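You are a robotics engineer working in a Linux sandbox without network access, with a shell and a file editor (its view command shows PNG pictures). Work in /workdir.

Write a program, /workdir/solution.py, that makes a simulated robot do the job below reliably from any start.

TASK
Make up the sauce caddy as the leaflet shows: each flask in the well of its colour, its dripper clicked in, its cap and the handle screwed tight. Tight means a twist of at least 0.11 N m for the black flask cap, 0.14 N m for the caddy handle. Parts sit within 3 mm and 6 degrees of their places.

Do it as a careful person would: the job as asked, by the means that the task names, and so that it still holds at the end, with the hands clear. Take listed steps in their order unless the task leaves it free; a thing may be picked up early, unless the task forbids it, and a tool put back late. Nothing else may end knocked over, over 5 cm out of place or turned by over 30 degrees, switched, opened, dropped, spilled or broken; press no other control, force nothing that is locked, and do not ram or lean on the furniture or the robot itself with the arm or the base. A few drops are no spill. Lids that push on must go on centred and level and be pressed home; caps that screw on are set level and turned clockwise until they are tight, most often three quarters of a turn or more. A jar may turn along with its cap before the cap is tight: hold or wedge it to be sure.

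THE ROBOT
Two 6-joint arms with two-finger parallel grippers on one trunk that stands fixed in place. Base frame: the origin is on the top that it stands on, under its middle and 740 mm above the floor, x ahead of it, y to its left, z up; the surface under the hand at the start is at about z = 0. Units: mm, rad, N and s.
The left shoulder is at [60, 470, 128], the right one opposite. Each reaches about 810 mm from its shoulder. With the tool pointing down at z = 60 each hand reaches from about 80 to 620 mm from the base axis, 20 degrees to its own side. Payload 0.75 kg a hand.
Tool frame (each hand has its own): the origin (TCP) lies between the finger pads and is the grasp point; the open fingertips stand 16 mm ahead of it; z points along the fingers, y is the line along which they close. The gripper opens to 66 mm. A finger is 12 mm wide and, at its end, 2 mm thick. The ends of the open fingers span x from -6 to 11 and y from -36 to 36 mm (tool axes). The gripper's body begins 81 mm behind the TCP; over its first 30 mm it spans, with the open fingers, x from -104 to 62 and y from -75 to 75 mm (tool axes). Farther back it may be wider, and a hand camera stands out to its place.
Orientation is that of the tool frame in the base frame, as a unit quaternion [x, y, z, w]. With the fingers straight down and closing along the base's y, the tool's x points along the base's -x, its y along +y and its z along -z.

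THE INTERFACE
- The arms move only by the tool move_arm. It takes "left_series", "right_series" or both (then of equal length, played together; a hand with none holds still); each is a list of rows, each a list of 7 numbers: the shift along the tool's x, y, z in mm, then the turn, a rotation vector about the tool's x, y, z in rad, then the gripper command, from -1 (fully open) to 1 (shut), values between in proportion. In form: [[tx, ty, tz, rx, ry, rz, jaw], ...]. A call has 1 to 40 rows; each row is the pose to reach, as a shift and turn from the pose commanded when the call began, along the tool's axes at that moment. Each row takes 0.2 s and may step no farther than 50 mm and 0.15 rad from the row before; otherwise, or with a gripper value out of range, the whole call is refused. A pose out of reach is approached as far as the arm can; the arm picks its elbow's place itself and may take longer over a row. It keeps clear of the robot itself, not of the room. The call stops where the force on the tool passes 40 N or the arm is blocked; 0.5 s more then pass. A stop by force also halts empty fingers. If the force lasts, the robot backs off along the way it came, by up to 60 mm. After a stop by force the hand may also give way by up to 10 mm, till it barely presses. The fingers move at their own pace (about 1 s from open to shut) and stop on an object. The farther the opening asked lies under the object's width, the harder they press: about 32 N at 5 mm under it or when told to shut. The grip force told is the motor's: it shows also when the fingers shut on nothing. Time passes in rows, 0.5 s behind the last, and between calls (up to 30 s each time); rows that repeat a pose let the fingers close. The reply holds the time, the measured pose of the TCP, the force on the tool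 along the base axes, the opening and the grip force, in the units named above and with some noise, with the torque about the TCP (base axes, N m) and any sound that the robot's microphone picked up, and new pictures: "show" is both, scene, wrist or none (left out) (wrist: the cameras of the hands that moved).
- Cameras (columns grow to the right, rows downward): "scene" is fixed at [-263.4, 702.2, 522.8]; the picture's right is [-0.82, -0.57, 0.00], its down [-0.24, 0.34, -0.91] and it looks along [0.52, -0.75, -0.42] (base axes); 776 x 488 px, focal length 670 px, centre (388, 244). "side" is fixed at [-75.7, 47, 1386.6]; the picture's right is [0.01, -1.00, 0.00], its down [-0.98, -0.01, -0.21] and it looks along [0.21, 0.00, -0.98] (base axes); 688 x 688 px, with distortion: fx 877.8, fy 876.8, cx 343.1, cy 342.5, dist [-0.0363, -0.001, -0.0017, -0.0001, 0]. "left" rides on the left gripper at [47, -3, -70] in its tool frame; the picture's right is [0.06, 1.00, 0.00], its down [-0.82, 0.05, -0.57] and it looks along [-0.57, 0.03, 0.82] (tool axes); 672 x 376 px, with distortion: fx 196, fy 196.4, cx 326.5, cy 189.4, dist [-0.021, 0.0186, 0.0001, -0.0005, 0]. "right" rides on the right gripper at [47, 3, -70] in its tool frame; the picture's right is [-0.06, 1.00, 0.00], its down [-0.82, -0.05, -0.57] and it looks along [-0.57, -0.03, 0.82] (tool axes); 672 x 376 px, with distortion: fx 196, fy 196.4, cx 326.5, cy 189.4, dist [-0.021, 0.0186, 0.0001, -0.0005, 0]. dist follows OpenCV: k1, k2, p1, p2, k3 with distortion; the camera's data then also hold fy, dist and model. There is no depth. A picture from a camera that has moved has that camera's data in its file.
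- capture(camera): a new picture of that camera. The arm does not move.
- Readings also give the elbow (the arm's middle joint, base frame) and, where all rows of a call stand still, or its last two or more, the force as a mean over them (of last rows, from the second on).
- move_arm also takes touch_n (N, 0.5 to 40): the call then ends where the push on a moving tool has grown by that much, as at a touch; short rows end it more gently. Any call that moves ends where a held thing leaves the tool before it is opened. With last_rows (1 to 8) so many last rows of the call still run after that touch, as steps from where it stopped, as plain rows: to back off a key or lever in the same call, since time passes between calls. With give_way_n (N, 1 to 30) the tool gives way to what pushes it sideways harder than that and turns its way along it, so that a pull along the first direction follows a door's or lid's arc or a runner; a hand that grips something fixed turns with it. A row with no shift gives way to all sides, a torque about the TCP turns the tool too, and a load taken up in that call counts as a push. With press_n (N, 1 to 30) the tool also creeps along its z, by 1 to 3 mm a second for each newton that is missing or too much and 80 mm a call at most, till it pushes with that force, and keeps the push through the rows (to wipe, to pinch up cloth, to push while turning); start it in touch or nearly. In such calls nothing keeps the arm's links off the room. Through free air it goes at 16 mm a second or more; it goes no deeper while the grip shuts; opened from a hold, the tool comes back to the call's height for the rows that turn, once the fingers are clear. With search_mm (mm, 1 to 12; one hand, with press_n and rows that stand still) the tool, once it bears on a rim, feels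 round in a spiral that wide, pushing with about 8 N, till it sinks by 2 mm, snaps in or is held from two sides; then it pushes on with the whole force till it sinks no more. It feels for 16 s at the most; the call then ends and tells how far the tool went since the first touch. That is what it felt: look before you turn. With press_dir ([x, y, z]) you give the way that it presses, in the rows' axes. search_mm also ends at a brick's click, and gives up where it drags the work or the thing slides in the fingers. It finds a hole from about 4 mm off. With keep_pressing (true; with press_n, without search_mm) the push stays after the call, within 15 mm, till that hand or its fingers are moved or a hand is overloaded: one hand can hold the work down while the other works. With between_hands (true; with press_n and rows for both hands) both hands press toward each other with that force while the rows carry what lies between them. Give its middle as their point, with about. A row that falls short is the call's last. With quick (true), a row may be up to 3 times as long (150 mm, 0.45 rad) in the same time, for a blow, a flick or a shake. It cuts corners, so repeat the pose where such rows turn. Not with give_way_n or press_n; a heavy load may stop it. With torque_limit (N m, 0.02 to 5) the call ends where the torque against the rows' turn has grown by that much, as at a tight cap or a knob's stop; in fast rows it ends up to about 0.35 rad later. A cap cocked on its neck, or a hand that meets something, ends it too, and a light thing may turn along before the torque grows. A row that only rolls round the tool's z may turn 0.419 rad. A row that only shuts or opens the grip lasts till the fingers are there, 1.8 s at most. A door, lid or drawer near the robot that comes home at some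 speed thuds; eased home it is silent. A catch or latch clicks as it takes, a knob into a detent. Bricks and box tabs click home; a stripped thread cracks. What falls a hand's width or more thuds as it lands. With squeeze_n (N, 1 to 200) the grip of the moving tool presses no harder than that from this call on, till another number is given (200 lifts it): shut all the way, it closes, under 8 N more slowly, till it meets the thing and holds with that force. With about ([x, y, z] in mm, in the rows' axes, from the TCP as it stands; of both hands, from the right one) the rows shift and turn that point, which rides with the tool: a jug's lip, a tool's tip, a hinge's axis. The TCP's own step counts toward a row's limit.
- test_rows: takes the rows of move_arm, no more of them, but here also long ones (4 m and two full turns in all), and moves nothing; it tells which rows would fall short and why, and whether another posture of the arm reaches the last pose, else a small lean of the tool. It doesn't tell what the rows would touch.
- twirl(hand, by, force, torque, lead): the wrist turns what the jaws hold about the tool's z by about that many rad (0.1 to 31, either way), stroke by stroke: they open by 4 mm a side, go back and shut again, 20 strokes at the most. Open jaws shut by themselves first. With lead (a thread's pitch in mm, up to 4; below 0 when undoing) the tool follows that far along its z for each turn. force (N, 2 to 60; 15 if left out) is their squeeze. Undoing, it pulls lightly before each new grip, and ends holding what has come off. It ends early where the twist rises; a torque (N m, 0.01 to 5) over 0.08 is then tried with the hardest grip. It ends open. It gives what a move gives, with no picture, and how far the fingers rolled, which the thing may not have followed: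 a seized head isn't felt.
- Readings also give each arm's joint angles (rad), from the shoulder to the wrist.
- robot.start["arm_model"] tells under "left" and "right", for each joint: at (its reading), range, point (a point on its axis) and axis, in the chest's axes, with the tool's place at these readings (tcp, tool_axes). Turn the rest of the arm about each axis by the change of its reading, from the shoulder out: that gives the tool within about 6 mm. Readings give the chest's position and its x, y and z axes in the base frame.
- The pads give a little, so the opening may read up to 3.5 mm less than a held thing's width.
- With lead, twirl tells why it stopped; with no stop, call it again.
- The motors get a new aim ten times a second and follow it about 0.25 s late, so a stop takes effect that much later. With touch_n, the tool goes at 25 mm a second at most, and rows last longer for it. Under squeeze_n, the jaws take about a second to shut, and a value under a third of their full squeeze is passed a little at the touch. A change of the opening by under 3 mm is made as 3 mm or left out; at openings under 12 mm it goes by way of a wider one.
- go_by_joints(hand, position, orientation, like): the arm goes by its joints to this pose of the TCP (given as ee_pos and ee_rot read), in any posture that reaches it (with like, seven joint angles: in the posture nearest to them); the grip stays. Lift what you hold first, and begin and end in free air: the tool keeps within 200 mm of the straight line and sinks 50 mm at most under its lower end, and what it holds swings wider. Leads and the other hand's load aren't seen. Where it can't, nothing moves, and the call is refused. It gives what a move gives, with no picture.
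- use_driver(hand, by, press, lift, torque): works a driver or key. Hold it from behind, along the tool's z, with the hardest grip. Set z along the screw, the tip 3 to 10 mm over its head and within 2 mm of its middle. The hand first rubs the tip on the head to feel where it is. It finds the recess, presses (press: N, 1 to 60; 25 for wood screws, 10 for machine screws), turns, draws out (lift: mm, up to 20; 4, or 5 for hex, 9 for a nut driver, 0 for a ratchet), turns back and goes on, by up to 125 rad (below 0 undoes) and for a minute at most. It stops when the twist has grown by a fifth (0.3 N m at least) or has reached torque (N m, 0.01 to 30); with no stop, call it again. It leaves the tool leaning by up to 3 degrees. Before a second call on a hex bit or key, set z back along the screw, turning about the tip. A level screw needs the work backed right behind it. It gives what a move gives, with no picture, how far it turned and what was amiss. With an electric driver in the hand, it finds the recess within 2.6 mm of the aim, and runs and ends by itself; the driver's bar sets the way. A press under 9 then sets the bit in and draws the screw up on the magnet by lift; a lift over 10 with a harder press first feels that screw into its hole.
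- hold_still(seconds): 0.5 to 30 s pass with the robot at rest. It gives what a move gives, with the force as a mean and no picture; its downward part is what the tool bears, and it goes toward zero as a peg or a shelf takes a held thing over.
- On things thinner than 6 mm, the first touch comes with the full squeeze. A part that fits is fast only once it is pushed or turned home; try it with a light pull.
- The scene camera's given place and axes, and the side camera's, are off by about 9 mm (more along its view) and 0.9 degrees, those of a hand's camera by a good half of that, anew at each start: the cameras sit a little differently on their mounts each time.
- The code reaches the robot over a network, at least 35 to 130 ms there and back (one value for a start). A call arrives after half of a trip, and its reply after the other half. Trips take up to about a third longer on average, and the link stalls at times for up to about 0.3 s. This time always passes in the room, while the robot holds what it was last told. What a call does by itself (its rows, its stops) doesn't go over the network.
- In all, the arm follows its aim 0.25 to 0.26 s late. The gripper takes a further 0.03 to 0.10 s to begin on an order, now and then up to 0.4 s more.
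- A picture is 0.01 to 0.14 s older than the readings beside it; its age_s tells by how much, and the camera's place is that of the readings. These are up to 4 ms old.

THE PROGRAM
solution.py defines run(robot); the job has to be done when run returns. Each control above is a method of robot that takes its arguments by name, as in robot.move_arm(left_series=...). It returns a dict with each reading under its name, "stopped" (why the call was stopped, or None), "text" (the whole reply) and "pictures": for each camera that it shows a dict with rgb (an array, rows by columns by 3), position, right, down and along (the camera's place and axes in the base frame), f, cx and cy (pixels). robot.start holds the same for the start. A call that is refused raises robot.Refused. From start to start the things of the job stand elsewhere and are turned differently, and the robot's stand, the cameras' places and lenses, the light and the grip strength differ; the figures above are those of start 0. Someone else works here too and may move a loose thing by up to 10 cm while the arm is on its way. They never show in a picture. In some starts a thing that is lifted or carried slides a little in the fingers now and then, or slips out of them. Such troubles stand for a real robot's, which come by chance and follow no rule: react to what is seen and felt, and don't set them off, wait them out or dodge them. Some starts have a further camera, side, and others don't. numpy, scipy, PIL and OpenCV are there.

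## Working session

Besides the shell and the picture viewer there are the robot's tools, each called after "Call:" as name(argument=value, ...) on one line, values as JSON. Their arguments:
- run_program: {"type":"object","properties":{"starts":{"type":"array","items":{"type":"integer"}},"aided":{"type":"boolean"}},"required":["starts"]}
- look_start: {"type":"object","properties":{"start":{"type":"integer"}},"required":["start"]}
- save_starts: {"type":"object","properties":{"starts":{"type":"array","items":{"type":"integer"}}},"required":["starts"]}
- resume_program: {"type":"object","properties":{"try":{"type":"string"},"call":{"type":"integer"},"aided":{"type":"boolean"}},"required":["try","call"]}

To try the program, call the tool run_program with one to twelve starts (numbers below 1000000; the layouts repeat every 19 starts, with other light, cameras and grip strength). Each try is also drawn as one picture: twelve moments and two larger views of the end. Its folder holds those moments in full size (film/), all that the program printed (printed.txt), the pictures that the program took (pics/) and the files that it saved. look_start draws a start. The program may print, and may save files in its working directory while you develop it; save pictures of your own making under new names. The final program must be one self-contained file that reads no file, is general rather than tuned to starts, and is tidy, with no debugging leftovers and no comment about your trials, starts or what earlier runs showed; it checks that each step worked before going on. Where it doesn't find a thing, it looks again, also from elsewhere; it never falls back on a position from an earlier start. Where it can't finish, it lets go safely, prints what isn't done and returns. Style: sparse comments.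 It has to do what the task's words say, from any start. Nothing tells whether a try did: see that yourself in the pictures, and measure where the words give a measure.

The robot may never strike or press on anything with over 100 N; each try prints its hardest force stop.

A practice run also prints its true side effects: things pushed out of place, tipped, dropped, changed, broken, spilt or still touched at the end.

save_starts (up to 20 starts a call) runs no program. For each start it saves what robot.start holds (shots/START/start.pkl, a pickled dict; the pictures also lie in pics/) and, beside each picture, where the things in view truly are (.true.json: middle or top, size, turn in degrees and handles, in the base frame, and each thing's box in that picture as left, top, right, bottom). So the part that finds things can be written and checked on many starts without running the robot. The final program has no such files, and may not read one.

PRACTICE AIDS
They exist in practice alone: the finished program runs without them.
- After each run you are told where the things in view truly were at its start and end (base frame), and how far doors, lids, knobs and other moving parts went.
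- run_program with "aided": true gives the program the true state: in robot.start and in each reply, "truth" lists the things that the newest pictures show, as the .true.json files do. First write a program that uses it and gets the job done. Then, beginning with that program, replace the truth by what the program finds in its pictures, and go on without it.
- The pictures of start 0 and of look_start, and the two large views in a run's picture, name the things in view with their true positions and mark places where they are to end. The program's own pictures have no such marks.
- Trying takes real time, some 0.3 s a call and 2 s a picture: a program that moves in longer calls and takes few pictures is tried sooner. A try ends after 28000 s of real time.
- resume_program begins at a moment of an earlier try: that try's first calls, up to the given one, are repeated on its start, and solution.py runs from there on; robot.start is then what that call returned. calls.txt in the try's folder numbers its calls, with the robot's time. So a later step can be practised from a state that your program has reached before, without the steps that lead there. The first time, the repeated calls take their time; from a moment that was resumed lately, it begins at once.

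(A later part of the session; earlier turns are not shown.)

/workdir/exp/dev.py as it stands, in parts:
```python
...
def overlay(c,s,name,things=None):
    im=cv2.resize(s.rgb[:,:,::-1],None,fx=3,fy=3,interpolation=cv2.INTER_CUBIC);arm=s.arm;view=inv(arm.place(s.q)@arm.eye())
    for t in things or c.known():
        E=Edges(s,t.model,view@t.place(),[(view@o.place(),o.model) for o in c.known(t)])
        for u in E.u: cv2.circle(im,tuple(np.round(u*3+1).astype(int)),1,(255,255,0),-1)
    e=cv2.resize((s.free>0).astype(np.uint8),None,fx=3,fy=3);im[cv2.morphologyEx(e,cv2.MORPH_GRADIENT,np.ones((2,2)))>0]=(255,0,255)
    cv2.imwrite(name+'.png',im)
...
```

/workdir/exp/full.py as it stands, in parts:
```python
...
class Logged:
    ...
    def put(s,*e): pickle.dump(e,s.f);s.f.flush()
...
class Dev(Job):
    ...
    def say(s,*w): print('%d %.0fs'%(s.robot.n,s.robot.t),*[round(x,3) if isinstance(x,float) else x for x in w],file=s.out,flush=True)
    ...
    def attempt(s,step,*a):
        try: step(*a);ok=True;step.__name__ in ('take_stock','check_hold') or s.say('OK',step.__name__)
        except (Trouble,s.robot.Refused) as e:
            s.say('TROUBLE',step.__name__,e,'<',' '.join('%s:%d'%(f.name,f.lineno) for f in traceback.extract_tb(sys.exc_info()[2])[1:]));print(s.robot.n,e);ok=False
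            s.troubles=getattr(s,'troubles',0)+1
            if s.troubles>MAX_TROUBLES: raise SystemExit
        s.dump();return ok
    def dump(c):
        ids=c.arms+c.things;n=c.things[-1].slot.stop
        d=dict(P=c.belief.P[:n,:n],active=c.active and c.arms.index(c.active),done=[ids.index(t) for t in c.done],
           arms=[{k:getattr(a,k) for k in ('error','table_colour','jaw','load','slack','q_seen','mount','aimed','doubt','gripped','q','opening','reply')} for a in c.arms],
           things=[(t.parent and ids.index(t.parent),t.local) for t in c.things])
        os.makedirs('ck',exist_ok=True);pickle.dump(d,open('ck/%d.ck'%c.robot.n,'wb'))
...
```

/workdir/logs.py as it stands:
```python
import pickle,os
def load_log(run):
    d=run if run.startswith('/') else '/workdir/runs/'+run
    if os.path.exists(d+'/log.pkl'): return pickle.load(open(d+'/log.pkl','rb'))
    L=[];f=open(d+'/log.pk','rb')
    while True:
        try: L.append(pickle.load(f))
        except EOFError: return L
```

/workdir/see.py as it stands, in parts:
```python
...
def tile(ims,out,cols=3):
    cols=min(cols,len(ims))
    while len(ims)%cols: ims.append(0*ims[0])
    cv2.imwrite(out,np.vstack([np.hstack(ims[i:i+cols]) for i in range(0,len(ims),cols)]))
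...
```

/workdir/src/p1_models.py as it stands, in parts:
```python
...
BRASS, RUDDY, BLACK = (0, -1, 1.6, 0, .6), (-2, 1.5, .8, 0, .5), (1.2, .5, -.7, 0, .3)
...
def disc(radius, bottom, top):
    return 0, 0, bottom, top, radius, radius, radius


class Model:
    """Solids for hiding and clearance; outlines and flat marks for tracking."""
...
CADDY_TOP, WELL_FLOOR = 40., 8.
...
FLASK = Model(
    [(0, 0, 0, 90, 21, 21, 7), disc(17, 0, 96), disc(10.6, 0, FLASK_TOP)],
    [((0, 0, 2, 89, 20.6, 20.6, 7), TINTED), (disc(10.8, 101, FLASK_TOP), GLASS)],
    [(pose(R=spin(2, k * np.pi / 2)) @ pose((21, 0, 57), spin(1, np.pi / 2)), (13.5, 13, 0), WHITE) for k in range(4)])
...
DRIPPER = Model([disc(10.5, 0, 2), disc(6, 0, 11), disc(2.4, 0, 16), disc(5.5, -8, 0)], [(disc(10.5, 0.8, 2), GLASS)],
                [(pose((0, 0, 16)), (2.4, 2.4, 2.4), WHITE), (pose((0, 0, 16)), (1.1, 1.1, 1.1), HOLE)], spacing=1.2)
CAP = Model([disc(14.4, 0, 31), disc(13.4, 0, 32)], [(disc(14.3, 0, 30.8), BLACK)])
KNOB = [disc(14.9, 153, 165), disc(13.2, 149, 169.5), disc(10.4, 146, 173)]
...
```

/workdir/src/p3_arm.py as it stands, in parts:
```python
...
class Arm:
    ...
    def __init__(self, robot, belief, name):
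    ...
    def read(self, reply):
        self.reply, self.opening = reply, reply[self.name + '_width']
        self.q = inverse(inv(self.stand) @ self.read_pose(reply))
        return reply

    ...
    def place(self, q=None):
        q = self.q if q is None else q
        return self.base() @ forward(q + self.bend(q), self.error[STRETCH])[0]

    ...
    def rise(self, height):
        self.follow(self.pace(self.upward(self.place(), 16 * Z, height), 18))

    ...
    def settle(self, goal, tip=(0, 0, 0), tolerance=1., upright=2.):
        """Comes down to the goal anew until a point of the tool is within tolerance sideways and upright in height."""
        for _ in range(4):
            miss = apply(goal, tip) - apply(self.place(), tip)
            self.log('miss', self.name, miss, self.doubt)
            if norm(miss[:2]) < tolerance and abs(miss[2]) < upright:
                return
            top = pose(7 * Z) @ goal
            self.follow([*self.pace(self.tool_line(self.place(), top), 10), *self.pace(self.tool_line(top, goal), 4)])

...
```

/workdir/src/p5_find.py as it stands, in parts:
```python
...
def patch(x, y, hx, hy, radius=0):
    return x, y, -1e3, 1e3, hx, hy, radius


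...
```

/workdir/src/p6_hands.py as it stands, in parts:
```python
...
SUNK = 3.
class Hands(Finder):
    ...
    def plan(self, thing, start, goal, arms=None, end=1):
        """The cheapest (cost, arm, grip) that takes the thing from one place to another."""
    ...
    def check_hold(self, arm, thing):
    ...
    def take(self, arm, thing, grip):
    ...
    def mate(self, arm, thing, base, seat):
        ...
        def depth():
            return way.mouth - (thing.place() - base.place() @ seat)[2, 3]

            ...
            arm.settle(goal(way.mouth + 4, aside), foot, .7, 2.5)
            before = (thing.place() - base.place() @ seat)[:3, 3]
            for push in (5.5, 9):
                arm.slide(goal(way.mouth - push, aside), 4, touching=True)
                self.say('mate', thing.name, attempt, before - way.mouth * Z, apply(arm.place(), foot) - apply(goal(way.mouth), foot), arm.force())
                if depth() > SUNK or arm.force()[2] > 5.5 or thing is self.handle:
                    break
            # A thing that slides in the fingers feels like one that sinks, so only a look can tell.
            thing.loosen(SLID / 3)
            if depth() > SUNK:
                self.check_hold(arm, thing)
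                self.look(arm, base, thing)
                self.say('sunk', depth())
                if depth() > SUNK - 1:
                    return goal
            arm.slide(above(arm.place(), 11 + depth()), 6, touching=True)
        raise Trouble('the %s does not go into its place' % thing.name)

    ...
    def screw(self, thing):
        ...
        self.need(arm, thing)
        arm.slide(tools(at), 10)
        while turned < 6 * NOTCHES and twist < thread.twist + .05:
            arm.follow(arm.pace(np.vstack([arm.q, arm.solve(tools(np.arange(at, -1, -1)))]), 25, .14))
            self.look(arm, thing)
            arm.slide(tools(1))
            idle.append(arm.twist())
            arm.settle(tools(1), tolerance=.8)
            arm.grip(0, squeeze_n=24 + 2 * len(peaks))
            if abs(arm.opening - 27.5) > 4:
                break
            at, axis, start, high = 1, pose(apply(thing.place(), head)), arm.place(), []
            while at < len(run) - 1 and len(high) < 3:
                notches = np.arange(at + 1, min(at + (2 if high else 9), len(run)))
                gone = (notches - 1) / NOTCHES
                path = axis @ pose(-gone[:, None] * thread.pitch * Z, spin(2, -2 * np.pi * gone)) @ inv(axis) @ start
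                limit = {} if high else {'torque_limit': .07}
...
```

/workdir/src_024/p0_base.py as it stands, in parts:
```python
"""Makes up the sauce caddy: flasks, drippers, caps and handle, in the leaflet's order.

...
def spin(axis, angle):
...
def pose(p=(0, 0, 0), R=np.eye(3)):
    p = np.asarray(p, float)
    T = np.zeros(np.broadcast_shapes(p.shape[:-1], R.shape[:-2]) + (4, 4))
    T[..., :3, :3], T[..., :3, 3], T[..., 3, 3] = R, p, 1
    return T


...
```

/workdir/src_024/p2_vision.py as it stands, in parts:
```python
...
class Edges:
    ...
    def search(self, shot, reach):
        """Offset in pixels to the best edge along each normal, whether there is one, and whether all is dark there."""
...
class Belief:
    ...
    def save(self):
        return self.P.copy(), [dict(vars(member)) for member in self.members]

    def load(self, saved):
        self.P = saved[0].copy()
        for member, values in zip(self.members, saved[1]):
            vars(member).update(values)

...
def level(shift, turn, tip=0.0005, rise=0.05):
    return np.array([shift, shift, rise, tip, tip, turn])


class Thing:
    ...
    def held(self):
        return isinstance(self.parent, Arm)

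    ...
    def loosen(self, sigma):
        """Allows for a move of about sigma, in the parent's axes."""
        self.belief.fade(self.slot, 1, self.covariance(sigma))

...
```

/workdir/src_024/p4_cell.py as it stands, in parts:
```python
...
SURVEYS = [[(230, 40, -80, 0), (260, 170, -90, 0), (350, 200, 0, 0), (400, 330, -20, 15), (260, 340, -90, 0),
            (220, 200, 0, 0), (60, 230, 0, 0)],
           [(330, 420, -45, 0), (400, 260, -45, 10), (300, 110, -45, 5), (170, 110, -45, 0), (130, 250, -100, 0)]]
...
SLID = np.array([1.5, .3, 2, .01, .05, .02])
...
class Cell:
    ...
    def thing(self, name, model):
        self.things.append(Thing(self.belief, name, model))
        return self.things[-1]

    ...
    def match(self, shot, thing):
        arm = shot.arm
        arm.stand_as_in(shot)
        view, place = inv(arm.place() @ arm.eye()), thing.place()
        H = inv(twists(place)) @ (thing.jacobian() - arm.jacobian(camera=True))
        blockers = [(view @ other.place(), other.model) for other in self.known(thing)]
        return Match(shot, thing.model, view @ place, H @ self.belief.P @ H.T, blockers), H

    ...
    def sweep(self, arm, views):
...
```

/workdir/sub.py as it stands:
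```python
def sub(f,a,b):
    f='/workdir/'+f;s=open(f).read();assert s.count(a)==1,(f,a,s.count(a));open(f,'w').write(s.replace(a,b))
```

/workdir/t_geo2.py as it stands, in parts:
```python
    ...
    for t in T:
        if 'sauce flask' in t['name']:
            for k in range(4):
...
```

```bash
cd /workdir && cat > capb.py <<'E'
import sys,re,glob,numpy as np,pickle
from logs import load_log
from scipy.spatial.transform import Rotation
np.set_printoptions(precision=1,suppress=True,linewidth=200)
name=sys.argv[1];D=[]
for r in sorted(sum([glob.glob('runs/'+a+'*') for a in sys.argv[2:]],[])):
    L=load_log(r[5:]);rows=[]
    for l in open(r+'/say.txt'):
        m=re.match(r'(\d+) \d+s mate (?:\w+ )?'+name+r' (\d+) \[(.*?)\] \[(.*?)\]',l)
        if m:
            i=int(m[1]);n,k,o=L[i];h='left' if 'left_series' in k else 'right'
            R=Rotation.from_quat(o[h+'_ee_rot']).as_matrix();y=R[:,1]*(1,1,0);y/=np.linalg.norm(y);x=np.cross(y,(0,0,1))
            a=np.array(m[4].split(),float);b=np.array(m[3].split(),float);tilt=np.degrees(np.arctan2(R[:,2]@x,-R[2,2]))
            if rows and rows[-1][0]==int(m[2]): rows[-1][3]=a[2];continue
            rows.append([int(m[2]),b@x,b@y,a[2],a@x,a@y])
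        elif rows and (' sunk ' in l or 'TROUBLE' in l):
            A=np.array(rows);D.append((r,h,tilt,A));rows=[]
            print(r[-2:],i,h[0],'%3.0f'%tilt,'n',len(A),'last',A[-1,1:3],'->',A[-1,4:6],'z',A[-1,3],'fails',' '.join('%.1f,%.1f'%tuple(v) for v in A[:-1,1:3][:7]))
pickle.dump(D,open('/tmp/capb.pk','wb'))
E
python capb.py cap 031
```

```text
59 275 r  47 n 4 last [ 1.2 -0.1] -> [-0.4  0.2] z -4.31 fails 0.2,0.5 0.3,-0.5 -0.0,-0.2
59 454 l  28 n 20 last [-2.   1.5] -> [1.1 2. ] z 1.02 fails 0.4,-0.5 0.8,-1.7 0.0,-0.5 0.4,1.1 0.1,-1.1 1.1,0.8 -0.7,-0.0
59 462 l  26 n 1 last [ 0.3 -0.1] -> [-0.5  0.4] z -5.7 fails 
59 537 r  45 n 1 last [ 0.3 -0.2] -> [-0.6 -0.2] z -5.04 fails 
59 616 r  23 n 2 last [-0.1  0. ] -> [0.5 0.1] z -3.52 fails 0.5,-0.9
60 283 r  20 n 2 last [-0.4 -0.2] -> [ 0.  -0.3] z -5.16 fails 0.4,-0.8
60 358 r  21 n 1 last [-0.2  0. ] -> [-0.2  0.1] z -5.22 fails 
60 428 r   2 n 1 last [-0.4  0.1] -> [0.1 0.9] z -5.95 fails 
60 518 r   1 n 1 last [0.  1.2] -> [-0.7  1.1] z -6.9 fails 
62 263 r  -1 n 1 last [-0.4 -0.2] -> [-0.4 -0.3] z -5.58 fails 
62 337 r  -0 n 1 last [-0.1  0.2] -> [-1.1 -0.5] z -6.27 fails 
62 443 r   2 n 3 last [-0.5  0.2] -> [0.  0.2] z -4.71 fails 0.5,0.0 0.0,0.0
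62 527 r  -0 n 1 last [-0.3 -0.6] -> [0.5 0.1] z -5.59 fails 
64 316 l  40 n 6 last [0.6 0.2] -> [ 0.4 -0.4] z -6.76 fails -0.2,0.4 0.4,-0.5 0.0,-0.2 -0.8,0.7 0.3,-1.6
64 398 r  19 n 2 last [0.1 0. ] -> [ 0.  -0.3] z -4.13 fails 0.5,0.1
64 480 r  10 n 1 last [0.1 0.5] -> [-0.3  0.4] z -6.88 fails 
64 573 l   1 n 1 last [-0.2 -0.5] -> [-1.  -0.4] z -6.26 fails 
66 290 r  37 n 5 last [-0.7  0.6] -> [-1.1  0.1] z -6.64 fails -0.2,1.0 -0.1,0.7 0.4,0.1 1.4,-0.4
66 518 r  38 n 20 last [1.7 1.3] -> [3.3 2.2] z 0.88 fails 0.3,-0.5 0.4,0.3 -0.4,-0.4 0.4,-0.5 0.7,0.2 0.4,-2.3 1.2,1.2
66 552 r  38 n 5 last [-0.9  0.3] -> [-0.7  0.2] z -6.32 fails -0.2,0.0 -0.0,1.4 0.1,-0.7 0.8,0.4
66 714 r  44 n 8 last [-0.9 -0.6] -> [-0.9 -0.3] z -3.04 fails -0.5,0.2 0.0,-0.4 -0.3,-0.4 0.4,0.2 -0.7,1.0 -0.3,-1.1 0.4,0.6
66 813 r  19 n 1 last [-0.4  0.5] -> [-0.4  0.9] z -5.8 fails 
67 264 l  12 n 1 last [-0.3 -0.6] -> [ 0.1 -1.1] z -6.27 fails 
67 348 l   3 n 2 last [-0.3  0.6] -> [-0.1  0.4] z -4.66 fails 0.3,-0.2
67 417 r  -1 n 1 last [-0.2  0.4] -> [-0.2  0.1] z -6.14 fails 
67 486 r   2 n 1 last [-0.2 -0.3] -> [ 0.1 -0.5] z -7.63 fails 
70 265 r  10 n 1 last [-0.1  0.5] -> [0.1 0.9] z -4.79 fails 
70 382 r   3 n 1 last [-0.4 -0.5] -> [1.1 0. ] z -4.38 fails 
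70 464 r   1 n 3 last [-0.3  0.5] -> [ 1.7 -0.3] z -6.87 fails 0.5,0.2 -0.0,-0.0
70 536 r   1 n 1 last [0.  0.7] -> [0.7 0.3] z -3.04 fails 
71 278 r  21 n 2 last [0.2 0.6] -> [ 0.1 -0.3] z -6.46 fails 0.3,0.4
71 348 r  11 n 1 last [0.3 0.6] -> [ 0.1 -0.3] z -6.88 fails 
71 421 r   1 n 1 last [0.  0.1] -> [ 0.3 -0.8] z -5.05 fails 
71 496 r   2 n 1 last [ 0.6 -0.1] -> [ 0.7 -0.2] z -4.32 fails 
72 283 r  17 n 5 last [-0.4  0.5] -> [-1.9  0.4] z -5.64 fails 0.3,0.1 0.5,0.3 0.6,-0.0 0.9,-0.3
72 375 r   7 n 5 last [-0.1  0.8] -> [0.5 1.6] z -5.86 fails -0.2,-0.5 -0.4,-0.4 0.4,0.0 0.7,-1.0
72 472 r   7 n 5 last [0.1 1.2] -> [0.3 1. ] z -5.2 fails -0.3,0.2 0.2,0.1 -0.1,-0.8 0.3,0.4
72 545 l  -1 n 1 last [0.1 0.5] -> [-0.4 -1.4] z -4.1 fails 
73 279 r  11 n 1 last [ 0.1 -0.2] -> [-0.3 -0. ] z -7.79 fails 
73 369 r   2 n 1 last [ 0.  -1.5] -> [-0.4 -0.5] z -6.8 fails 
73 471 r   1 n 1 last [0.1 0.5] -> [0.1 0.1] z -4.23 fails 
73 548 r   2 n 1 last [0.4 0.2] -> [-0.4  0.5] z -6.52 fails 
74 273 r  22 n 5 last [-0.1  0.4] -> [0.  0.4] z -5.95 fails -0.3,0.3 -0.1,-0.3 0.2,-0.5 0.7,-0.8
74 347 r  10 n 1 last [0.3 0.4] -> [0.2 0.2] z -5.6 fails 
74 420 l   1 n 1 last [0.  0.5] -> [0.8 0.3] z -5.48 fails 
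74 490 l   0 n 1 last [ 0.2 -0.6] -> [-0.2 -0.8] z -4.7 fails 
```

```bash
cd /workdir && cat > capt.py <<'E'
import sys,re,numpy as np
from logs import load_log
np.set_printoptions(precision=1,suppress=True,linewidth=200)
r=sys.argv[1];a,b=int(sys.argv[2]),int(sys.argv[3]);L=load_log(r)
for l in open('runs/'+r+'/say.txt'):
    m=re.match(r'(\d+) \d+s mate cap (\d+) \[(.*?)\] \[(.*?)\] \[(.*?)\]',l)
    if m and a<=int(m[1])<=b:
        i=int(m[1]);n,k,o=L[i];h='left' if 'left_series' in k else 'right';p=np.array(o[h+'_ee_pos'])
        f=lambda name,o:min([t for t in o['truth'] if name in t['name']],key=lambda t:np.linalg.norm(np.array(t['centre'])-p))
        c=f('cap',o);p=np.array(c['centre']);d=f('dripper',o);c0=f('cap',L[i-1][2])
        print(i,m[2],np.array(m[4].split(),float),'Fz',m[5].split()[2],'true',np.array(c['centre'])-d['centre'],'tilt',c0['tilt'],c['tilt'],'flask',d['tilt'],'w',o[h+'_width'])
E
python capt.py 031_start59 340 462 | awk 'NR<14 || NR>30'; python capt.py 031_start66 380 552 | awk 'NR%2==0'
```

```text
347 0 [ 1.8 -1.8  2.2] Fz 11.2 true [ 2. -2. 14.] tilt 1 1 flask 0 w 25.7
355 1 [ 1.5 -3.   1.8] Fz 9.3 true [ 1. -3. 14.] tilt 2 1 flask 1 w 25.7
359 2 [ 1.9 -2.4  1.8] Fz 11. true [ 1. -2. 14.] tilt 2 1 flask 0 w 25.7
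367 3 [ 2.  -1.6  0.2] Fz 8.3 true [ 2. -1. 12.] tilt 2 2 flask 1 w 25.7
372 4 [ 0.5 -1.7 -0.3] Fz 6.9 true [ 0. -2. 12.] tilt 2 1 flask 1 w 25.7
380 5 [ 3.  -1.8  1.5] Fz 10.1 true [ 3. -2. 14.] tilt 2 1 flask 0 w 25.7
385 6 [ 1.5 -1.6 -0.2] Fz 8.6 true [ 2. -1. 13.] tilt 2 1 flask 1 w 25.7
389 7 [ 0.4 -3.8  1.4] Fz 8.2 true [ 0. -3. 14.] tilt 2 1 flask 1 w 25.7
394 8 [ 3.9 -1.7  1.1] Fz 11.5 true [ 3. -1. 14.] tilt 2 2 flask 0 w 25.7
400 9 [ 1.1 -2.7 -0.2] Fz 8. true [ 1. -2. 13.] tilt 3 2 flask 1 w 25.7
405 10 [ 2.2 -4.5  1.1] Fz 9.3 true [ 2. -4. 14.] tilt 3 2 flask 1 w 25.7
409 11 [ 3.1 -0.4  1. ] Fz 10.8 true [ 3.  0. 14.] tilt 2 1 flask 1 w 25.7
415 12 [ 1.1 -3.1  1.1] Fz 8.6 true [ 0. -3. 14.] tilt 2 2 flask 1 w 25.7
391 1 [0.8 2.6 1.4] Fz 7.6 true [ 2.  3. 14.] tilt 2 1 flask 1 w 25.9
402 3 [0.8 0.8 1.6] Fz 5.1 true [ 3.  2. 14.] tilt 3 2 flask 0 w 25.9
411 4 [0.4 1.  2. ] Fz 5.6 true [ 3.  3. 13.] tilt 5 4 flask 0 w 25.9
420 5 [2.6 1.4 1.3] Fz 9.3 true [ 3.  1. 14.] tilt 2 1 flask 1 w 25.9
428 6 [0.7 3.5 2.3] Fz 6.9 true [ 3.  5. 13.] tilt 5 4 flask 0 w 25.9
434 7 [ 0.2  0.4 -0.7] Fz 6.3 true [ 2.  1. 12.] tilt 3 2 flask 0 w 25.9
441 8 [2.7 3.8 1.5] Fz 8.8 true [ 4.  4. 13.] tilt 4 3 flask 1 w 25.9
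447 9 [-0.7  1.7  0.7] Fz 6.8 true [ 1.  4. 13.] tilt 2 2 flask 0 w 25.9
456 10 [2.4 0.2 3.1] Fz 10.5 true [ 4.  0. 14.] tilt 4 4 flask 2 w 25.9
462 11 [0.5 2.9 1.5] Fz 5.1 true [ 2.  4. 14.] tilt 2 2 flask 1 w 25.9
478 13 [1.8 0.8 5. ] Fz 5.8 true [ 5.  4. 13.] tilt 7 6 flask 1 w 25.9
485 14 [-0.3  3.5  0.7] Fz 7.2 true [ 1.  5. 14.] tilt 1 1 flask 0 w 25.9
493 15 [ 0.9  1.  -0.9] Fz 8.1 true [ 1.  1. 12.] tilt 2 1 flask 1 w 25.9
499 16 [2.6 3.9 1.8] Fz 9. true [ 4.  5. 14.] tilt 4 3 flask 1 w 25.9
505 17 [-1.4  1.6  0.5] Fz 6.6 true [ 0.  3. 13.] tilt 3 2 flask 0 w 25.9
518 19 [0.4 4.  0.9] Fz 5.6 true [ 2.  5. 14.] tilt 3 2 flask 1 w 25.9
526 0 [1.7 1.7 1.2] Fz 7. true [ 4.  4. 14.] tilt 2 1 flask 0 w 25.9
542 2 [2.  1.8 0.9] Fz 7.5 true [ 4.  3. 14.] tilt 3 2 flask 1 w 25.9
552 4 [-0.7 -0.4 -6.3] Fz 2. true [0. 0. 6.] tilt 3 2 flask 2 w 25.9
```

```bash
cd /workdir && cat > capp.py <<'E'
import sys,re,glob,numpy as np,pickle
from logs import load_log
from scipy.spatial.transform import Rotation
np.set_printoptions(precision=1,suppress=True,linewidth=200)
D=[]
for r in sorted(sum([glob.glob('runs/'+a+'*') for a in sys.argv[1:]],[])):
    L=load_log(r[5:]);prev=None;g=0
    for l in open(r+'/say.txt'):
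        if ' fetch ' in l: g+=1;prev=None
        m=re.match(r'(\d+) \d+s mate cap (\d+) \[(.*?)\] \[(.*?)\]',l)
        if m:
            if prev==m[2]: D[-1][-1]=float(m[4].split()[2]);continue
            prev=m[2];i=int(m[1]);n,k,o=L[i-1];h='left' if 'left_series' in k else 'right'
            R=Rotation.from_quat(o[h+'_ee_rot']).as_matrix();y=R[:,1]*(1,1,0);y/=np.linalg.norm(y);x=np.cross(y,(0,0,1));B=np.array([x,y,(0,0,1)])
            f=lambda name,o,p:min([t for t in o['truth'] if name in t['name']],key=lambda t:np.linalg.norm(np.array(t['centre'])-p))
            def true(o):
                c=f('cap',o,np.array(o[h+'_ee_pos']));d=f('dripper',o,np.array(c['centre']));return B@(np.array(c['centre'])-d['centre']-(0,0,14)),c['tilt']
            t,tl=true(o);t2,_=true(L[i][2])
            D.append([int(r.split('start')[1])*100+g,np.degrees(np.arctan2(R[:,2]@x,-R[2,2])),int(m[2]),*(B@np.array(m[3].split(),float)),*t,tl,*t2,float(m[4].split()[2])])
D=np.array(D);np.save('/tmp/capp.npy',D);D=D[abs(D[:,6:8]).max(1)<8]
for lo,hi in ((-5,5),(5,15),(15,25),(25,35),(35,55)):
    S=D[(D[:,1]>lo)&(D[:,1]<=hi)&(D[:,2]<3)]
    if not len(S): continue
    G=np.array([(S[S[:,0]==g][:,6:9]-S[S[:,0]==g][:,3:6]).mean(0) for g in np.unique(S[:,0])])
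    print(lo,hi,len(G),'true-est mean',G.mean(0),'std',G.std(0),'tilt',S[:,9].mean().round(1),'x:',G[:,0])
ok=D[:,-1]<-3
for lo,hi in ((-3,-1.5),(-1.5,-.5),(-.5,.5),(.5,1.5),(1.5,5)):
    S=(D[:,6]>lo)&(D[:,6]<=hi)&(abs(D[:,7])<1);print('true x',lo,hi,'upright',ok[S&(D[:,1]<15)].sum(),(S&(D[:,1]<15)).sum(),'tilted',ok[S&(D[:,1]>15)].sum(),(S&(D[:,1]>15)).sum())
E
python capp.py 031
```

```text
-5 5 21 true-est mean [ 0.3  0.  -1.2] std [0.5 0.5 0.6] tilt 0.7 x: [ 0.4 -0.1 -0.4  0.1  0.9  0.3  0.2  0.5  1.  -0.7  0.4  0.7  0.8  0.4 -0.6  0.3  0.3  0.7  0.4 -0.  -0.2]
5 15 8 true-est mean [ 1.  -0.4 -1.8] std [0.5 0.3 0.6] tilt 0.8 x: [1.2 1.1 0.1 0.7 1.5 1.5 1.3 0.6]
15 25 8 true-est mean [ 1.7 -0.3 -2. ] std [0.7 0.4 0.6] tilt 2.2 x: [2.3 1.7 2.2 0.2 1.8 1.1 2.3 2.1]
25 35 4 true-est mean [ 2.4  0.1 -2.6] std [0.6 0.3 0.6] tilt 2.4 x: [2.7 2.2 1.7 3.2]
35 55 5 true-est mean [ 1.4  0.2 -0.7] std [1.6 0.4 0.8] tilt 1.9 x: [ 1.4 -1.7  2.4  2.9  2. ]
true x -3 -1.5 upright 0 0 tilted 1 1
true x -1.5 -0.5 upright 1 1 tilted 2 5
true x -0.5 0.5 upright 13 13 tilted 0 1
true x 0.5 1.5 upright 12 21 tilted 4 12
true x 1.5 5 upright 1 3 tilted 8 39
```

```bash
cd /workdir && cat rck.py; cat see.py; cat t_dims.py | head -60
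```

```text
"""rck.py: load(run, call) -> Dev restored at a checkpoint, with a fake robot replaying the log"""
import sys,os,pickle
from logs import load_log
def load(run,call,own=False,out='/tmp/rp'):
    g={};exec(open('/workdir/runs/%s/solution.py'%run if own else '/workdir/solution.py').read(),g)
    np=g['np'];L=load_log(run);os.makedirs(out,exist_ok=True);os.chdir(out)
    class Fake:
        Refused=KeyError
        def __init__(s): s.start=L[0][2];s.n=call;s.t=0;s.truth=[];s.stop=1e9
        def __getattr__(s,name):
            def f(**k):
                def jaw(k): return [v[0][6] for n,v in k.items() if n.endswith('_series')]
                if s.n>=s.stop or s.n+1>=len(L): raise SystemExit
                if name=='move_arm' and (L[s.n+1][0]!=name or not np.allclose(jaw(L[s.n+1][1]),jaw(k))):
                    j=s.n+1
                    while L[j][0]==name and not np.allclose(jaw(L[j][1]),jaw(k)): j+=1
                    if L[j][0]!=name:
                        j=s.n
                        while L[j][0]!=name: j-=1
                        return L[j][2]
                    s.n=j;return L[j][2]
                s.n+=1
                while L[s.n][0]!=name:
                    s.n+=1
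                s.t=L[s.n][2].get('t',s.t);s.truth=L[s.n][2].get('truth') or s.truth
                return L[s.n][2]
            return f
    c=g['Dev'](Fake());c.dump=lambda:None
    if call: c.restore('/workdir/runs/%s/ck/%d.ck'%(run,call))
    return g,c,L
def overlay(g,c,s,things=None,crop=(150,0,520,376),k=2):
    import cv2;np=g['np'];inv=g['inv']
    im=cv2.resize(s.rgb[:,:,::-1],None,fx=k,fy=k,interpolation=cv2.INTER_CUBIC);arm=s.arm;view=inv(arm.place(s.q)@arm.eye())
    for t in things or c.known():
        E=g['Edges'](s,t.model,view@t.place(),[(view@o.place(),o.model) for o in c.known(t)])
        for u in E.u: im[tuple(np.clip(np.round(u*k+(k-1)/2).astype(int)[::-1],0,np.array(im.shape[:2])-1))]=(255,255,0)
    return im[crop[1]*k:crop[3]*k,crop[0]*k:crop[2]*k].copy()
def watch(g,c,calls,fn):
    """calls fn(call, shot, things) after each look at these calls"""
    def look(arm,*things):
        keep=[];old=arm.shoot
        arm.shoot=lambda:keep.append(old()) or keep[0]
        out=type(c).look(c,arm,*things);del arm.shoot
        if c.robot.n in calls: fn(c.robot.n,keep[0],things)
        if c.robot.n>=max(calls): raise SystemExit
        return out
    c.look=look
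def go(c):
    try: c.work()
    except SystemExit: pass
import sys,cv2,numpy as np
from logs import load_log
def tile(ims,out,cols=3):
    cols=min(cols,len(ims))
    while len(ims)%cols: ims.append(0*ims[0])
    cv2.imwrite(out,np.vstack([np.hstack(ims[i:i+cols]) for i in range(0,len(ims),cols)]))
if __name__=='__main__':
    a=sys.argv[1:];crop=(150,0,520,376);s=1.2;cols=3
    if a[0].startswith('c='): v=list(map(float,a.pop(0)[2:].split(',')));crop=list(map(int,v[:4]));s=v[4];cols=int(v[5]) if len(v)>5 else 3
    ims=[]
    for x in a:
        if '_' in x: L=load_log(x);continue
        c=int(x)
        while L[c][0]!='capture': c-=1
        im=list(L[c][2]['pictures'].values())[0]['rgb'][crop[1]:crop[3],crop[0]:crop[2],::-1];im=cv2.resize(im,None,fx=s,fy=s,interpolation=cv2.INTER_CUBIC);cv2.putText(im,str(c),(5,20),0,.7,(0,255,255),2);ims.append(im)
    tile(ims,'/tmp/m.png',cols)
import pickle,sys,time,glob
from vis0 import Shot as S0
import vis0
CAL=pickle.load(open('calshots.pkl','rb'))
for f in sorted(glob.glob('src/p*.py')): exec(open(f).read())
exec(open('exp/dev.py').read())
class R: pass
SH=[]
for run in ['005_start14','005_start11','005_start33']:
    r=R();r.start=pickle.load(open(f'runs/{run}/log.pkl','rb'))[0][2];c=Cell(r);from_truth(c,r.start['truth'])
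    for arm in c.arms:
        L=[(Shot(arm,dict(rgb=s.rgb,f=s.f[0],fy=s.f[1],cx=s.c[0],cy=s.c[1],dist=s.k,position=s.t,right=s.R[:,0],down=s.R[:,1],along=s.R[:,2])),pose(s.t,s.R)) for rn,h,s,T in CAL if rn==run and h==arm.name]
        arm.table_colour=np.median(np.vstack([s.rgb[s.free>5][::50] for s,_ in L]),0);c.fit_fingers(arm,[s for s,_ in L])
        SH+=[(c,s,cam) for s,cam in L]
def dims(get,model,free=(0,1,5),reach=2.5,maxd=420,draw=None):
    rows=[];ids={};groups={};ims=[]
    for c,s,cam in SH:
        for t in get(c):
            view=inv(cam);pl=view@t.place()
            if norm(pl[:3,3])>maxd: continue
            E=Edges(s,model,pl,[(view@o.place(),o.model) for o in c.known(t)],2.5)
            if len(E.u)<15: continue
            o,f=E.search(s,reach);i=ids.setdefault(id(t),len(ids))
            if draw and E.in_view>.6: ims.append((len(E.u),s,E.u))
            for row,J,oo,ff in zip(E.rows,E.jacobian,o,f):
                vert=abs(row[5])>.9;h=unit(row[6:9]*(1,1,0));side=('x' if abs(h[0])>.95 else 'y' if abs(h[1])>.95 else 'c') if model is not None and SIDES and norm(h)>.5 else ''
                key=(tuple(row[9:13].round(1).tolist()),'v' if vert else 'z%.1f'%row[2],side,round(abs(row[:3]@h)/3)*3 if side!='c' else 0)
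                rows.append((i,groups.setdefault(key,len(groups)),J,J[:3]@h,0 if vert else J[2],oo,ff))
    n=len(free);N=len(ids)*n;A=np.zeros((len(rows),N+3*len(groups)));y=np.array([r[5] for r in rows]);f=np.array([r[6] for r in rows]);g=np.array([r[1] for r in rows])
    for k,(i,gi,J,a,b,_,_) in enumerate(rows): A[k,i*n:i*n+n]=J[list(free)];A[k,N+3*gi:N+3*gi+3]=a,b,1
    pr=np.r_[np.tile(np.array([1,1,1,.03,.03,.03])[list(free)],len(ids)),np.tile([2,2,.1],len(groups))];res=y*0
    for lim in [5,3,2,1.5,1.2,1.2]:
        w=f*np.clip(1-(res/lim)**2,0,1)**2/1.;x=np.linalg.solve(A.T@(A*w[:,None])+np.diag(pr**-2),A.T@(w*y));res=y-A@x
    for k,gi in sorted(groups.items()):
        m=g==gi
        if m.sum()>60: print('  ',k,m.sum(),'inl %.2f'%(f&(abs(res)<.7))[m].mean(),'sd %.2f'%(1.48*np.median(abs(res[m&f]))),'dr,dz,px',x[N+3*gi:N+3*gi+3])
    if draw:
        ims.sort(key=lambda a:-a[0]);out=[]
        for _,s,u in (ims*3)[:24:2]:
            m=(u.min(0)+u.max(0))/2;k=300/((u.max(0)-u.min(0)).max()+16);M=np.array([[k,0,150-k*m[0]],[0,k,150-k*m[1]]]);im=cv2.warpAffine(s.rgb[:,:,::-1],M,(300,300),flags=cv2.INTER_CUBIC)
            for p in u: cv2.circle(im,tuple(np.round((p-m)*k+150).astype(int)),1,(255,255,0),-1)
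            out.append(im)
        cv2.imwrite(draw,np.vstack([np.hstack(out[:6]),np.hstack(out[6:12])]))
    return x[:N].reshape(-1,n)
SIDES=True
```

```bash
cd /workdir && cat > t_cap.py <<'E'
"""replays each cap from its fetch to the first tap; errors against the truth, in the hand's level axes"""
import sys,re,glob,os,numpy as np,pickle,logs,rck
from scipy.spatial.transform import Rotation
np.set_printoptions(precision=1,suppress=True,linewidth=200)
def cases(pats):
    for r in sorted(sum([glob.glob('/workdir/runs/'+a+'*') for a in pats],[])):
        r=r.split('/')[-1];L=logs.load_log(r);rck.load_log=lambda _:L
        S=open('/workdir/runs/%s/say.txt'%r).read()
        for m in re.finditer(r'\n(\d+) \d+s fetch cap.*?float64\((.*?)\)',S):
            nxt=re.search(r'\n(\d+) \d+s (mate|TROUBLE)',S[m.end():])
            if nxt[2]=='mate': yield r,int(m[1]),round(float(m[2])),int(nxt[1]),L
def play(r,n,end,patch=None,fn=None):
    g,c,L=rck.load(r,n);rows=[]
    if patch: patch(g,c)
    def look(arm,*things):
        keep=[];old=arm.shoot;arm.shoot=lambda:keep.append(old()) or keep[0]
        out=type(c).look(c,arm,*things);del arm.shoot
        if c.robot.n>end: raise SystemExit
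        R=arm.place()[:3,:3];y=g['unit'](R[:,1]*(1,1,0));B=np.array([np.cross(y,(0,0,1)),y,(0,0,1)]);T=L[c.robot.n][2]['truth']
        def err(t,name,z):
            p=g['apply'](t.place(),(0,0,z));d=[np.array(u['centre'])-p for u in T if name in u['name']]
            return B@min(d,key=np.linalg.norm) if d else np.full(3,np.nan)
        cap=things[-1];row=dict(n=c.robot.n,held=cap.held(),cap=err(cap,'cap',16),caddy=err(c.caddy,'sauce caddy',20),local=cap.local.copy(),shot=keep[0])
        if len(things)>1: row['drip']=err(things[0],'white dripper',128);row['flask']=err(things[0],'sauce flask',62)
        rows.append(row)
        if fn: fn(g,c,row,things)
        return out
    c.look=look;rck.go(c);return rows
if __name__=='__main__':
    D=[]
    for r,n,tilt,end,L in cases(sys.argv[1:]):
        rows=play(r,n,end);a=[x for x in rows if x['held']];z=rows[-1]
        if 'drip' not in z: continue
        D.append([tilt,*a[0]['cap'],*(z['local']-a[0]['local'])[:3,3],*(z['cap']-z['caddy']),*(z['drip']-z['caddy']),*(z['flask']-z['caddy']),*(z['cap']-z['drip'])])
    D=np.array(D)
    for lo,hi in ((0,0),(10,10),(20,20),(30,50)):
        S=D[(D[:,0]>=lo)&(D[:,0]<=hi)][:,1:].reshape(-1,6,3);M=np.nanmedian(S,0)
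        print(lo,len(S),*['%s %s'%x for x in zip(('at grasp','moved in hand','cap-caddy','top-caddy','flask-caddy','cap-top'),M.round(1))],'sd',S[:,5].std(0).round(1))
E
time python t_cap.py 031
```

```text
0 21 at grasp [ 1.3 -0.7 -0. ] moved in hand [ 0.1  0.  -0.2] cap-caddy [ 0.5 -0.1 -1.2] top-caddy [ 0.2 -0.2 -0.1] flask-caddy [ 0.3 -0.2 -0.1] cap-top [ 0.1  0.1 -1.1] sd [0.6 0.5 0.6]
10 8 at grasp [ 1.3 -1.  -0.2] moved in hand [ 0.2  0.  -0.5] cap-caddy [ 0.3  0.  -1.9] top-caddy [-0.7  0.2 -0.2] flask-caddy [-0.6  0.3 -0.2] cap-top [ 0.8 -0.2 -1.7] sd [0.5 0.4 0.7]
20 8 at grasp [ 4.1 -0.5 -0.3] moved in hand [ 0.2  0.  -0.6] cap-caddy [ 1.2 -0.  -2.2] top-caddy [-0.2  0.2 -0.1] flask-caddy [-0.1  0.2 -0.1] cap-top [ 1.4 -0.1 -2.1] sd [0.4 0.5 0.4]
30 7 at grasp [ 1.3  3.  -0.2] moved in hand [-0.2  0.   0.2] cap-caddy [ 2.1  0.3 -2.2] top-caddy [-0.2 -0.3 -0.2] flask-caddy [-0.2 -0.2 -0.2] cap-top [ 1.9  0.1 -2.1] sd [1.4 0.4 1.1]
real	2m9.807s
user	3m9.776s
sys	0m2.159s
```

```bash
cd /workdir && cat > /tmp/a2.py <<'E'
from t_cap import *
from see import tile
ims=[]
for r,n,tilt,end,L in cases(['031_start66','031_start73']):
    if (r[-2:],tilt) in (('66',40),('66',20),('73',0)) and len(ims)<16:
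        got=[]
        play(r,n,end,fn=lambda g,c,row,th:got.append(rck.overlay(g,c,row['shot'],th[-1:],(265,100,385,260),3)))
        print(r,tilt,len(got));ims+=[got[1],got[2],got[3],got[-1]]
tile(ims[:4]+ims[-8:],'/tmp/m.png',4)
E
PYTHONPATH=. python /tmp/a2.py
```

```text
Traceback (most recent call last):
  File "/tmp/a2.py", line 2, in <module>
    from see import tile
  File "/workdir/see.py", line 1, in <module>
    import sys,cv2,numpy as np
ModuleNotFoundError: No module named 'cv2'
```

View /tmp/m.png

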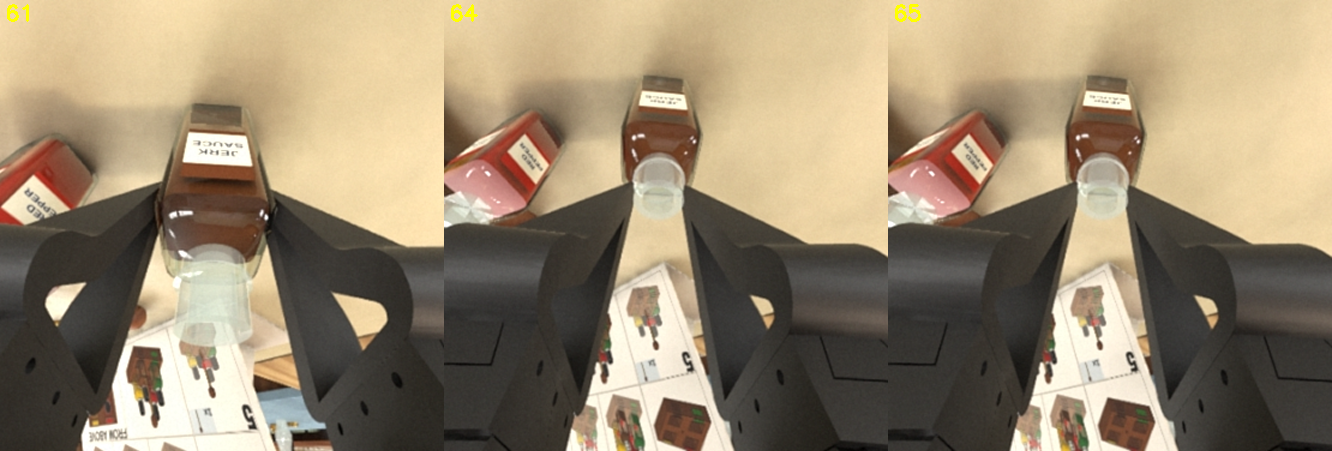

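```bash
cd /workdir && cp /tmp/a2.py tmp.py && python tmp.py
```

```text
031_start66 40 6
031_start66 40 6
031_start66 40 6
031_start66 20 6
```

View /tmp/m.png

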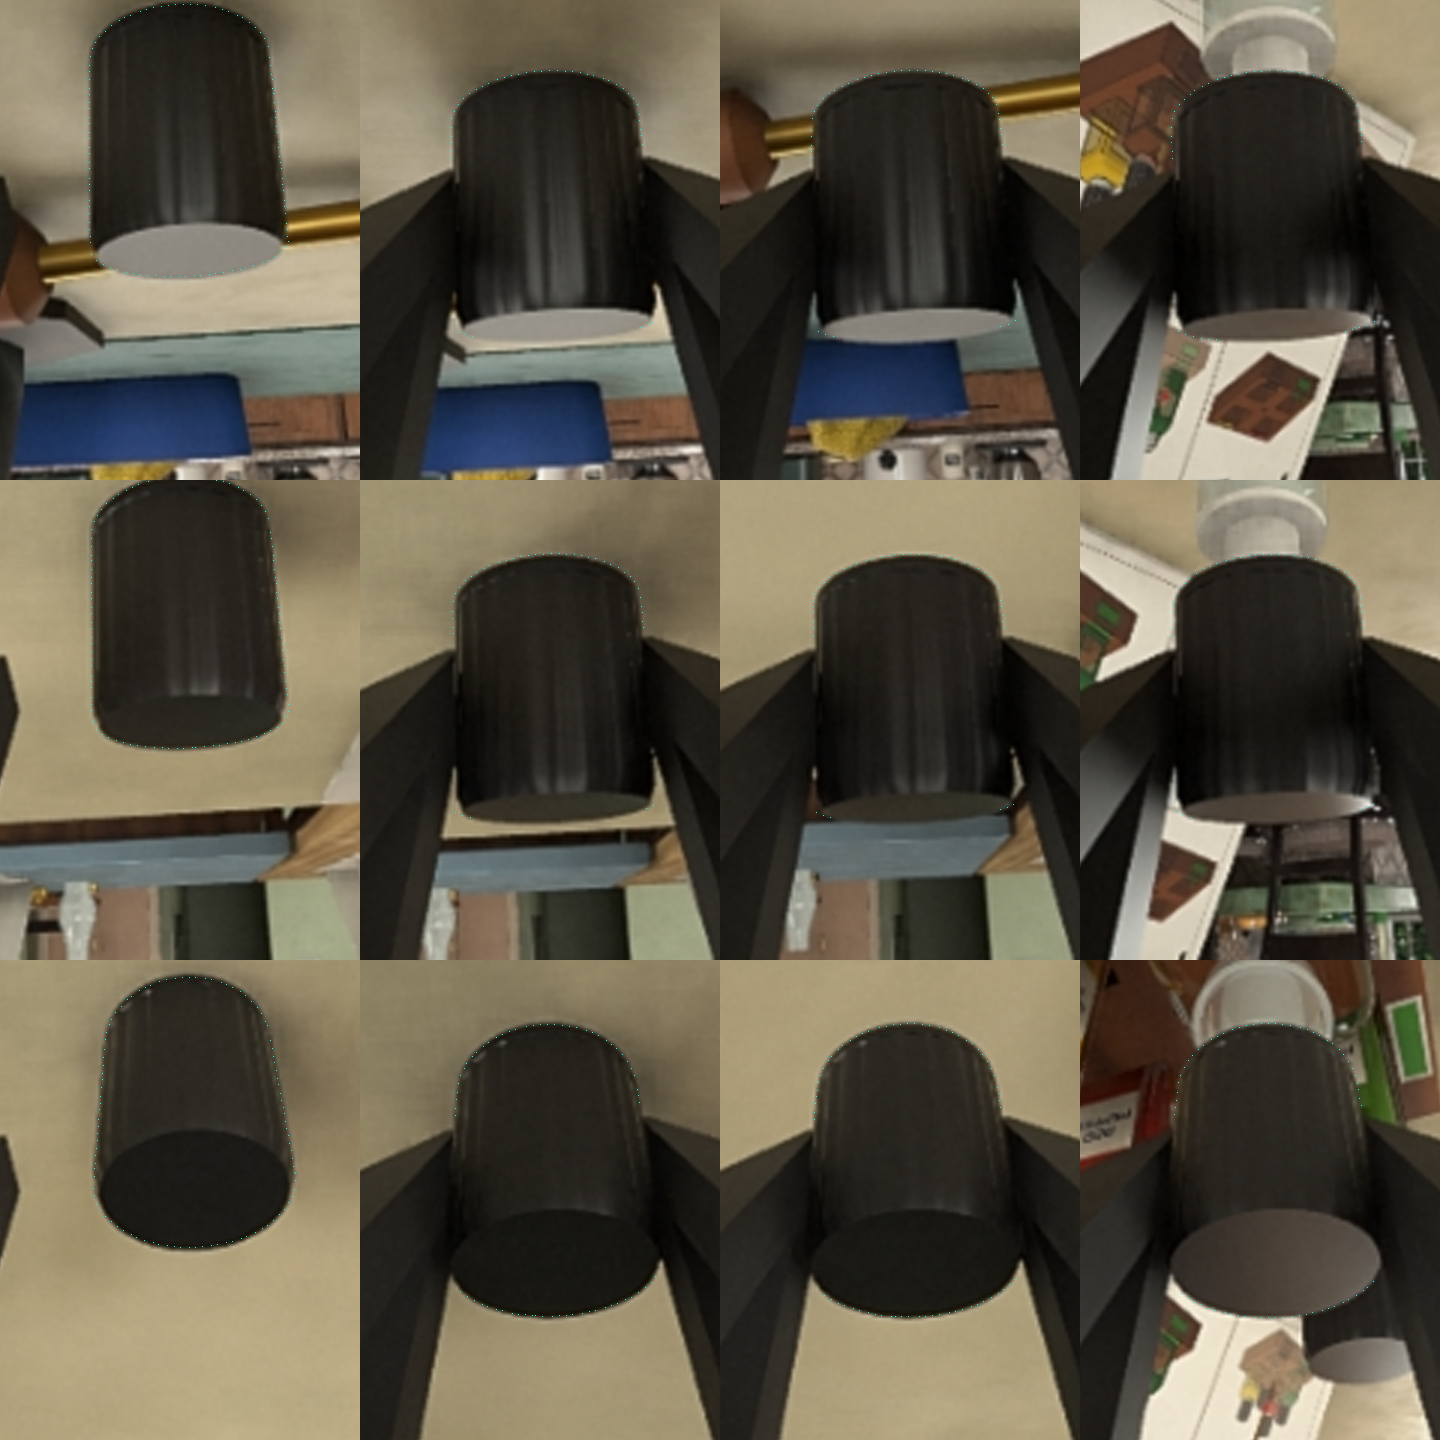

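```bash
cd /workdir && cat > tmp.py <<'E'
from t_cap import *
P=[(14.4,0,29.3,13.2,32.3),(14.5,0,29.5,13.3,32.6),(14.5,.5,29.5,13.3,32.6),(14.3,0,29.5,13.1,32.0)]
def mk(p):
    def patch(g,c):
        d=g['disc'];S=[d(p[0],p[1],p[2]),d(p[3],3,p[4])]
        g['CAP'].__init__(S,[(s,g['BLACK']) for s in S])
    return patch
D={p:[] for p in P}
for r,n,tilt,end,L in cases(['031']):
    for p in P:
        sh=[];rows=play(r,n,end,mk(p),lambda g,c,row,th:sh.append((th[-1].match.share,th[-1].match.surprise)));z=rows[-1]
        if 'drip' in z: D[p].append([tilt,*(z['cap']-z['drip']),*(np.mean(sh,0)*(100,1))])
for p in P:
    A=np.array(D[p]);print(p)
    for lo,hi in ((0,0),(10,10),(20,20),(30,50)):
        S=A[(A[:,0]>=lo)&(A[:,0]<=hi)][:,1:];print('  ',lo,len(S),np.median(S,0),S.std(0)[:3])
E
time OMP_NUM_THREADS=1 OPENBLAS_NUM_THREADS=1 python tmp.py
```

```text
(14.4, 0, 29.3, 13.2, 32.3)
   0 21 [ 0.06  0.04 -1.13 77.15  0.51] [0.58 0.54 0.53]
   10 8 [ 0.5  -0.26 -1.15 77.38  0.58] [0.48 0.44 0.69]
   20 8 [ 0.48 -0.13 -0.97 80.34  0.64] [0.34 0.54 0.35]
   30 7 [ 0.15  0.16 -0.72 72.83  0.79] [0.72 0.42 2.26]
(14.5, 0, 29.5, 13.3, 32.6)
   0 21 [-0.05  0.06 -0.85 77.07  0.41] [0.61 0.52 0.51]
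   10 8 [ 0.2  -0.23 -0.69 76.06  0.36] [0.45 0.44 0.65]
   20 8 [ 0.09 -0.1  -0.45 80.12  0.42] [0.33 0.54 0.37]
   30 7 [-0.32  0.18 -0.47 74.85  0.54] [0.74 0.42 1.74]
(14.5, 0.5, 29.5, 13.3, 32.6)
   0 21 [ 0.13  0.03 -0.97 77.15  0.43] [0.59 0.53 0.52]
   10 8 [ 0.56 -0.29 -0.96 74.54  0.53] [0.5  0.43 0.7 ]
   20 8 [ 0.75 -0.12 -0.8  78.21  0.57] [0.36 0.53 0.45]
   30 7 [ 0.27  0.17 -0.53 73.51  1.03] [0.79 0.42 2.23]
(14.3, 0, 29.5, 13.1, 32.0)
   0 21 [ 0.28 -0.05 -1.76 83.73  0.83] [1.71 0.54 1.85]
   10 8 [ 0.7  -0.3  -1.65 74.72  0.83] [0.53 0.43 0.75]
   20 8 [ 0.9  -0.16 -1.47 79.58  0.91] [0.36 0.54 0.36]
   30 7 [ 0.96  0.17 -1.19 73.32  1.16] [0.72 0.42 1.8 ]
real	7m30.908s
user	7m27.621s
sys	0m2.415s
```

```bash
cd /workdir && cat > tmp.py <<'E'
from sub import sub
A='src/p3_arm.py';H='src/p6_hands.py';M='src/p1_models.py'
sub(M,"CAP = Model([disc(14.4, 0, 31), disc(13.4, 0, 32)], [(disc(14.3, 0, 30.8), BLACK)])",
"SHELL = [disc(14.5, 0, 29.5), disc(13.3, 3, 32.6)]\nCAP = Model(SHELL, [(part, BLACK) for part in SHELL])")
sub(A,"        for _ in range(4):\n            miss","        for _ in range(6):\n            miss")
sub(H,"""            thing.loosen(SLID / 3)
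            if depth() > SUNK:
                self.check_hold(arm, thing)
""","""            if depth() > SUNK:
                self.check_hold(arm, thing)
                thing.loosen(SLID / 3)
""")
sub(H,"squeeze_n=24 + 2 * len(peaks)","squeeze_n=19 + 2 * len(peaks)")
E
python tmp.py; cat > exp/drop.py <<'E'
def run(robot):
    r=Logged(robot);c=Dev(r);c.attempt(c.survey);rng=np.random.default_rng(int(abs(robot.start['left_ee_pos'][0])*10))
    parts=list(c.flasks.values())[:3]+c.drippers+c.caps
    for p in parts:
        try:
            _,arm,grip=c.plan(p,p.place(),c.caddy.place()@pose((37,37,WELL_FLOOR if p.model is FLASK else 130)))
            if arm is None: continue
            p0=p.place()[:3,3];c.take(arm,p,grip);h=rng.choice([0,30,70,110])
            if h: arm.rise(h)
            nm={FLASK:p.name.split()[0],CAP:'cap',DRIPPER:'white dripper'}[p.model]
            before=[t['centre'] for t in r.truth if nm in t['name']];z=p.place()[2,3]
            arm.grip(arm.opening+8);o=r.hold_still(seconds=3);arm.load=0.
            after=[t for t in o['truth'] if nm in t['name'] and min(norm(np.array(t['centre'])-b) for b in before)>2]
            print(r.n,p.name,'from z %.0f'%z,[((np.array(t['centre'])-p0*(1,1,0)).round().tolist(),t['tilt']) for t in after])
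            p.parent=p.local=None
            if after and after[0]['tilt']<3 and p.model is FLASK: p.put(pose((*after[0]['centre'][:2],0),spin(2,np.radians(after[0]['yaw']))),level(3,.05))
        except Trouble as e: print(p.name,e)
    c.dump()
    for views in SURVEYS:
        for arm in c.arms: arm.grip(66);c.sweep(arm,views)
E
python build.py exp/full.py exp/drop.py
```

```text
(no output)
```

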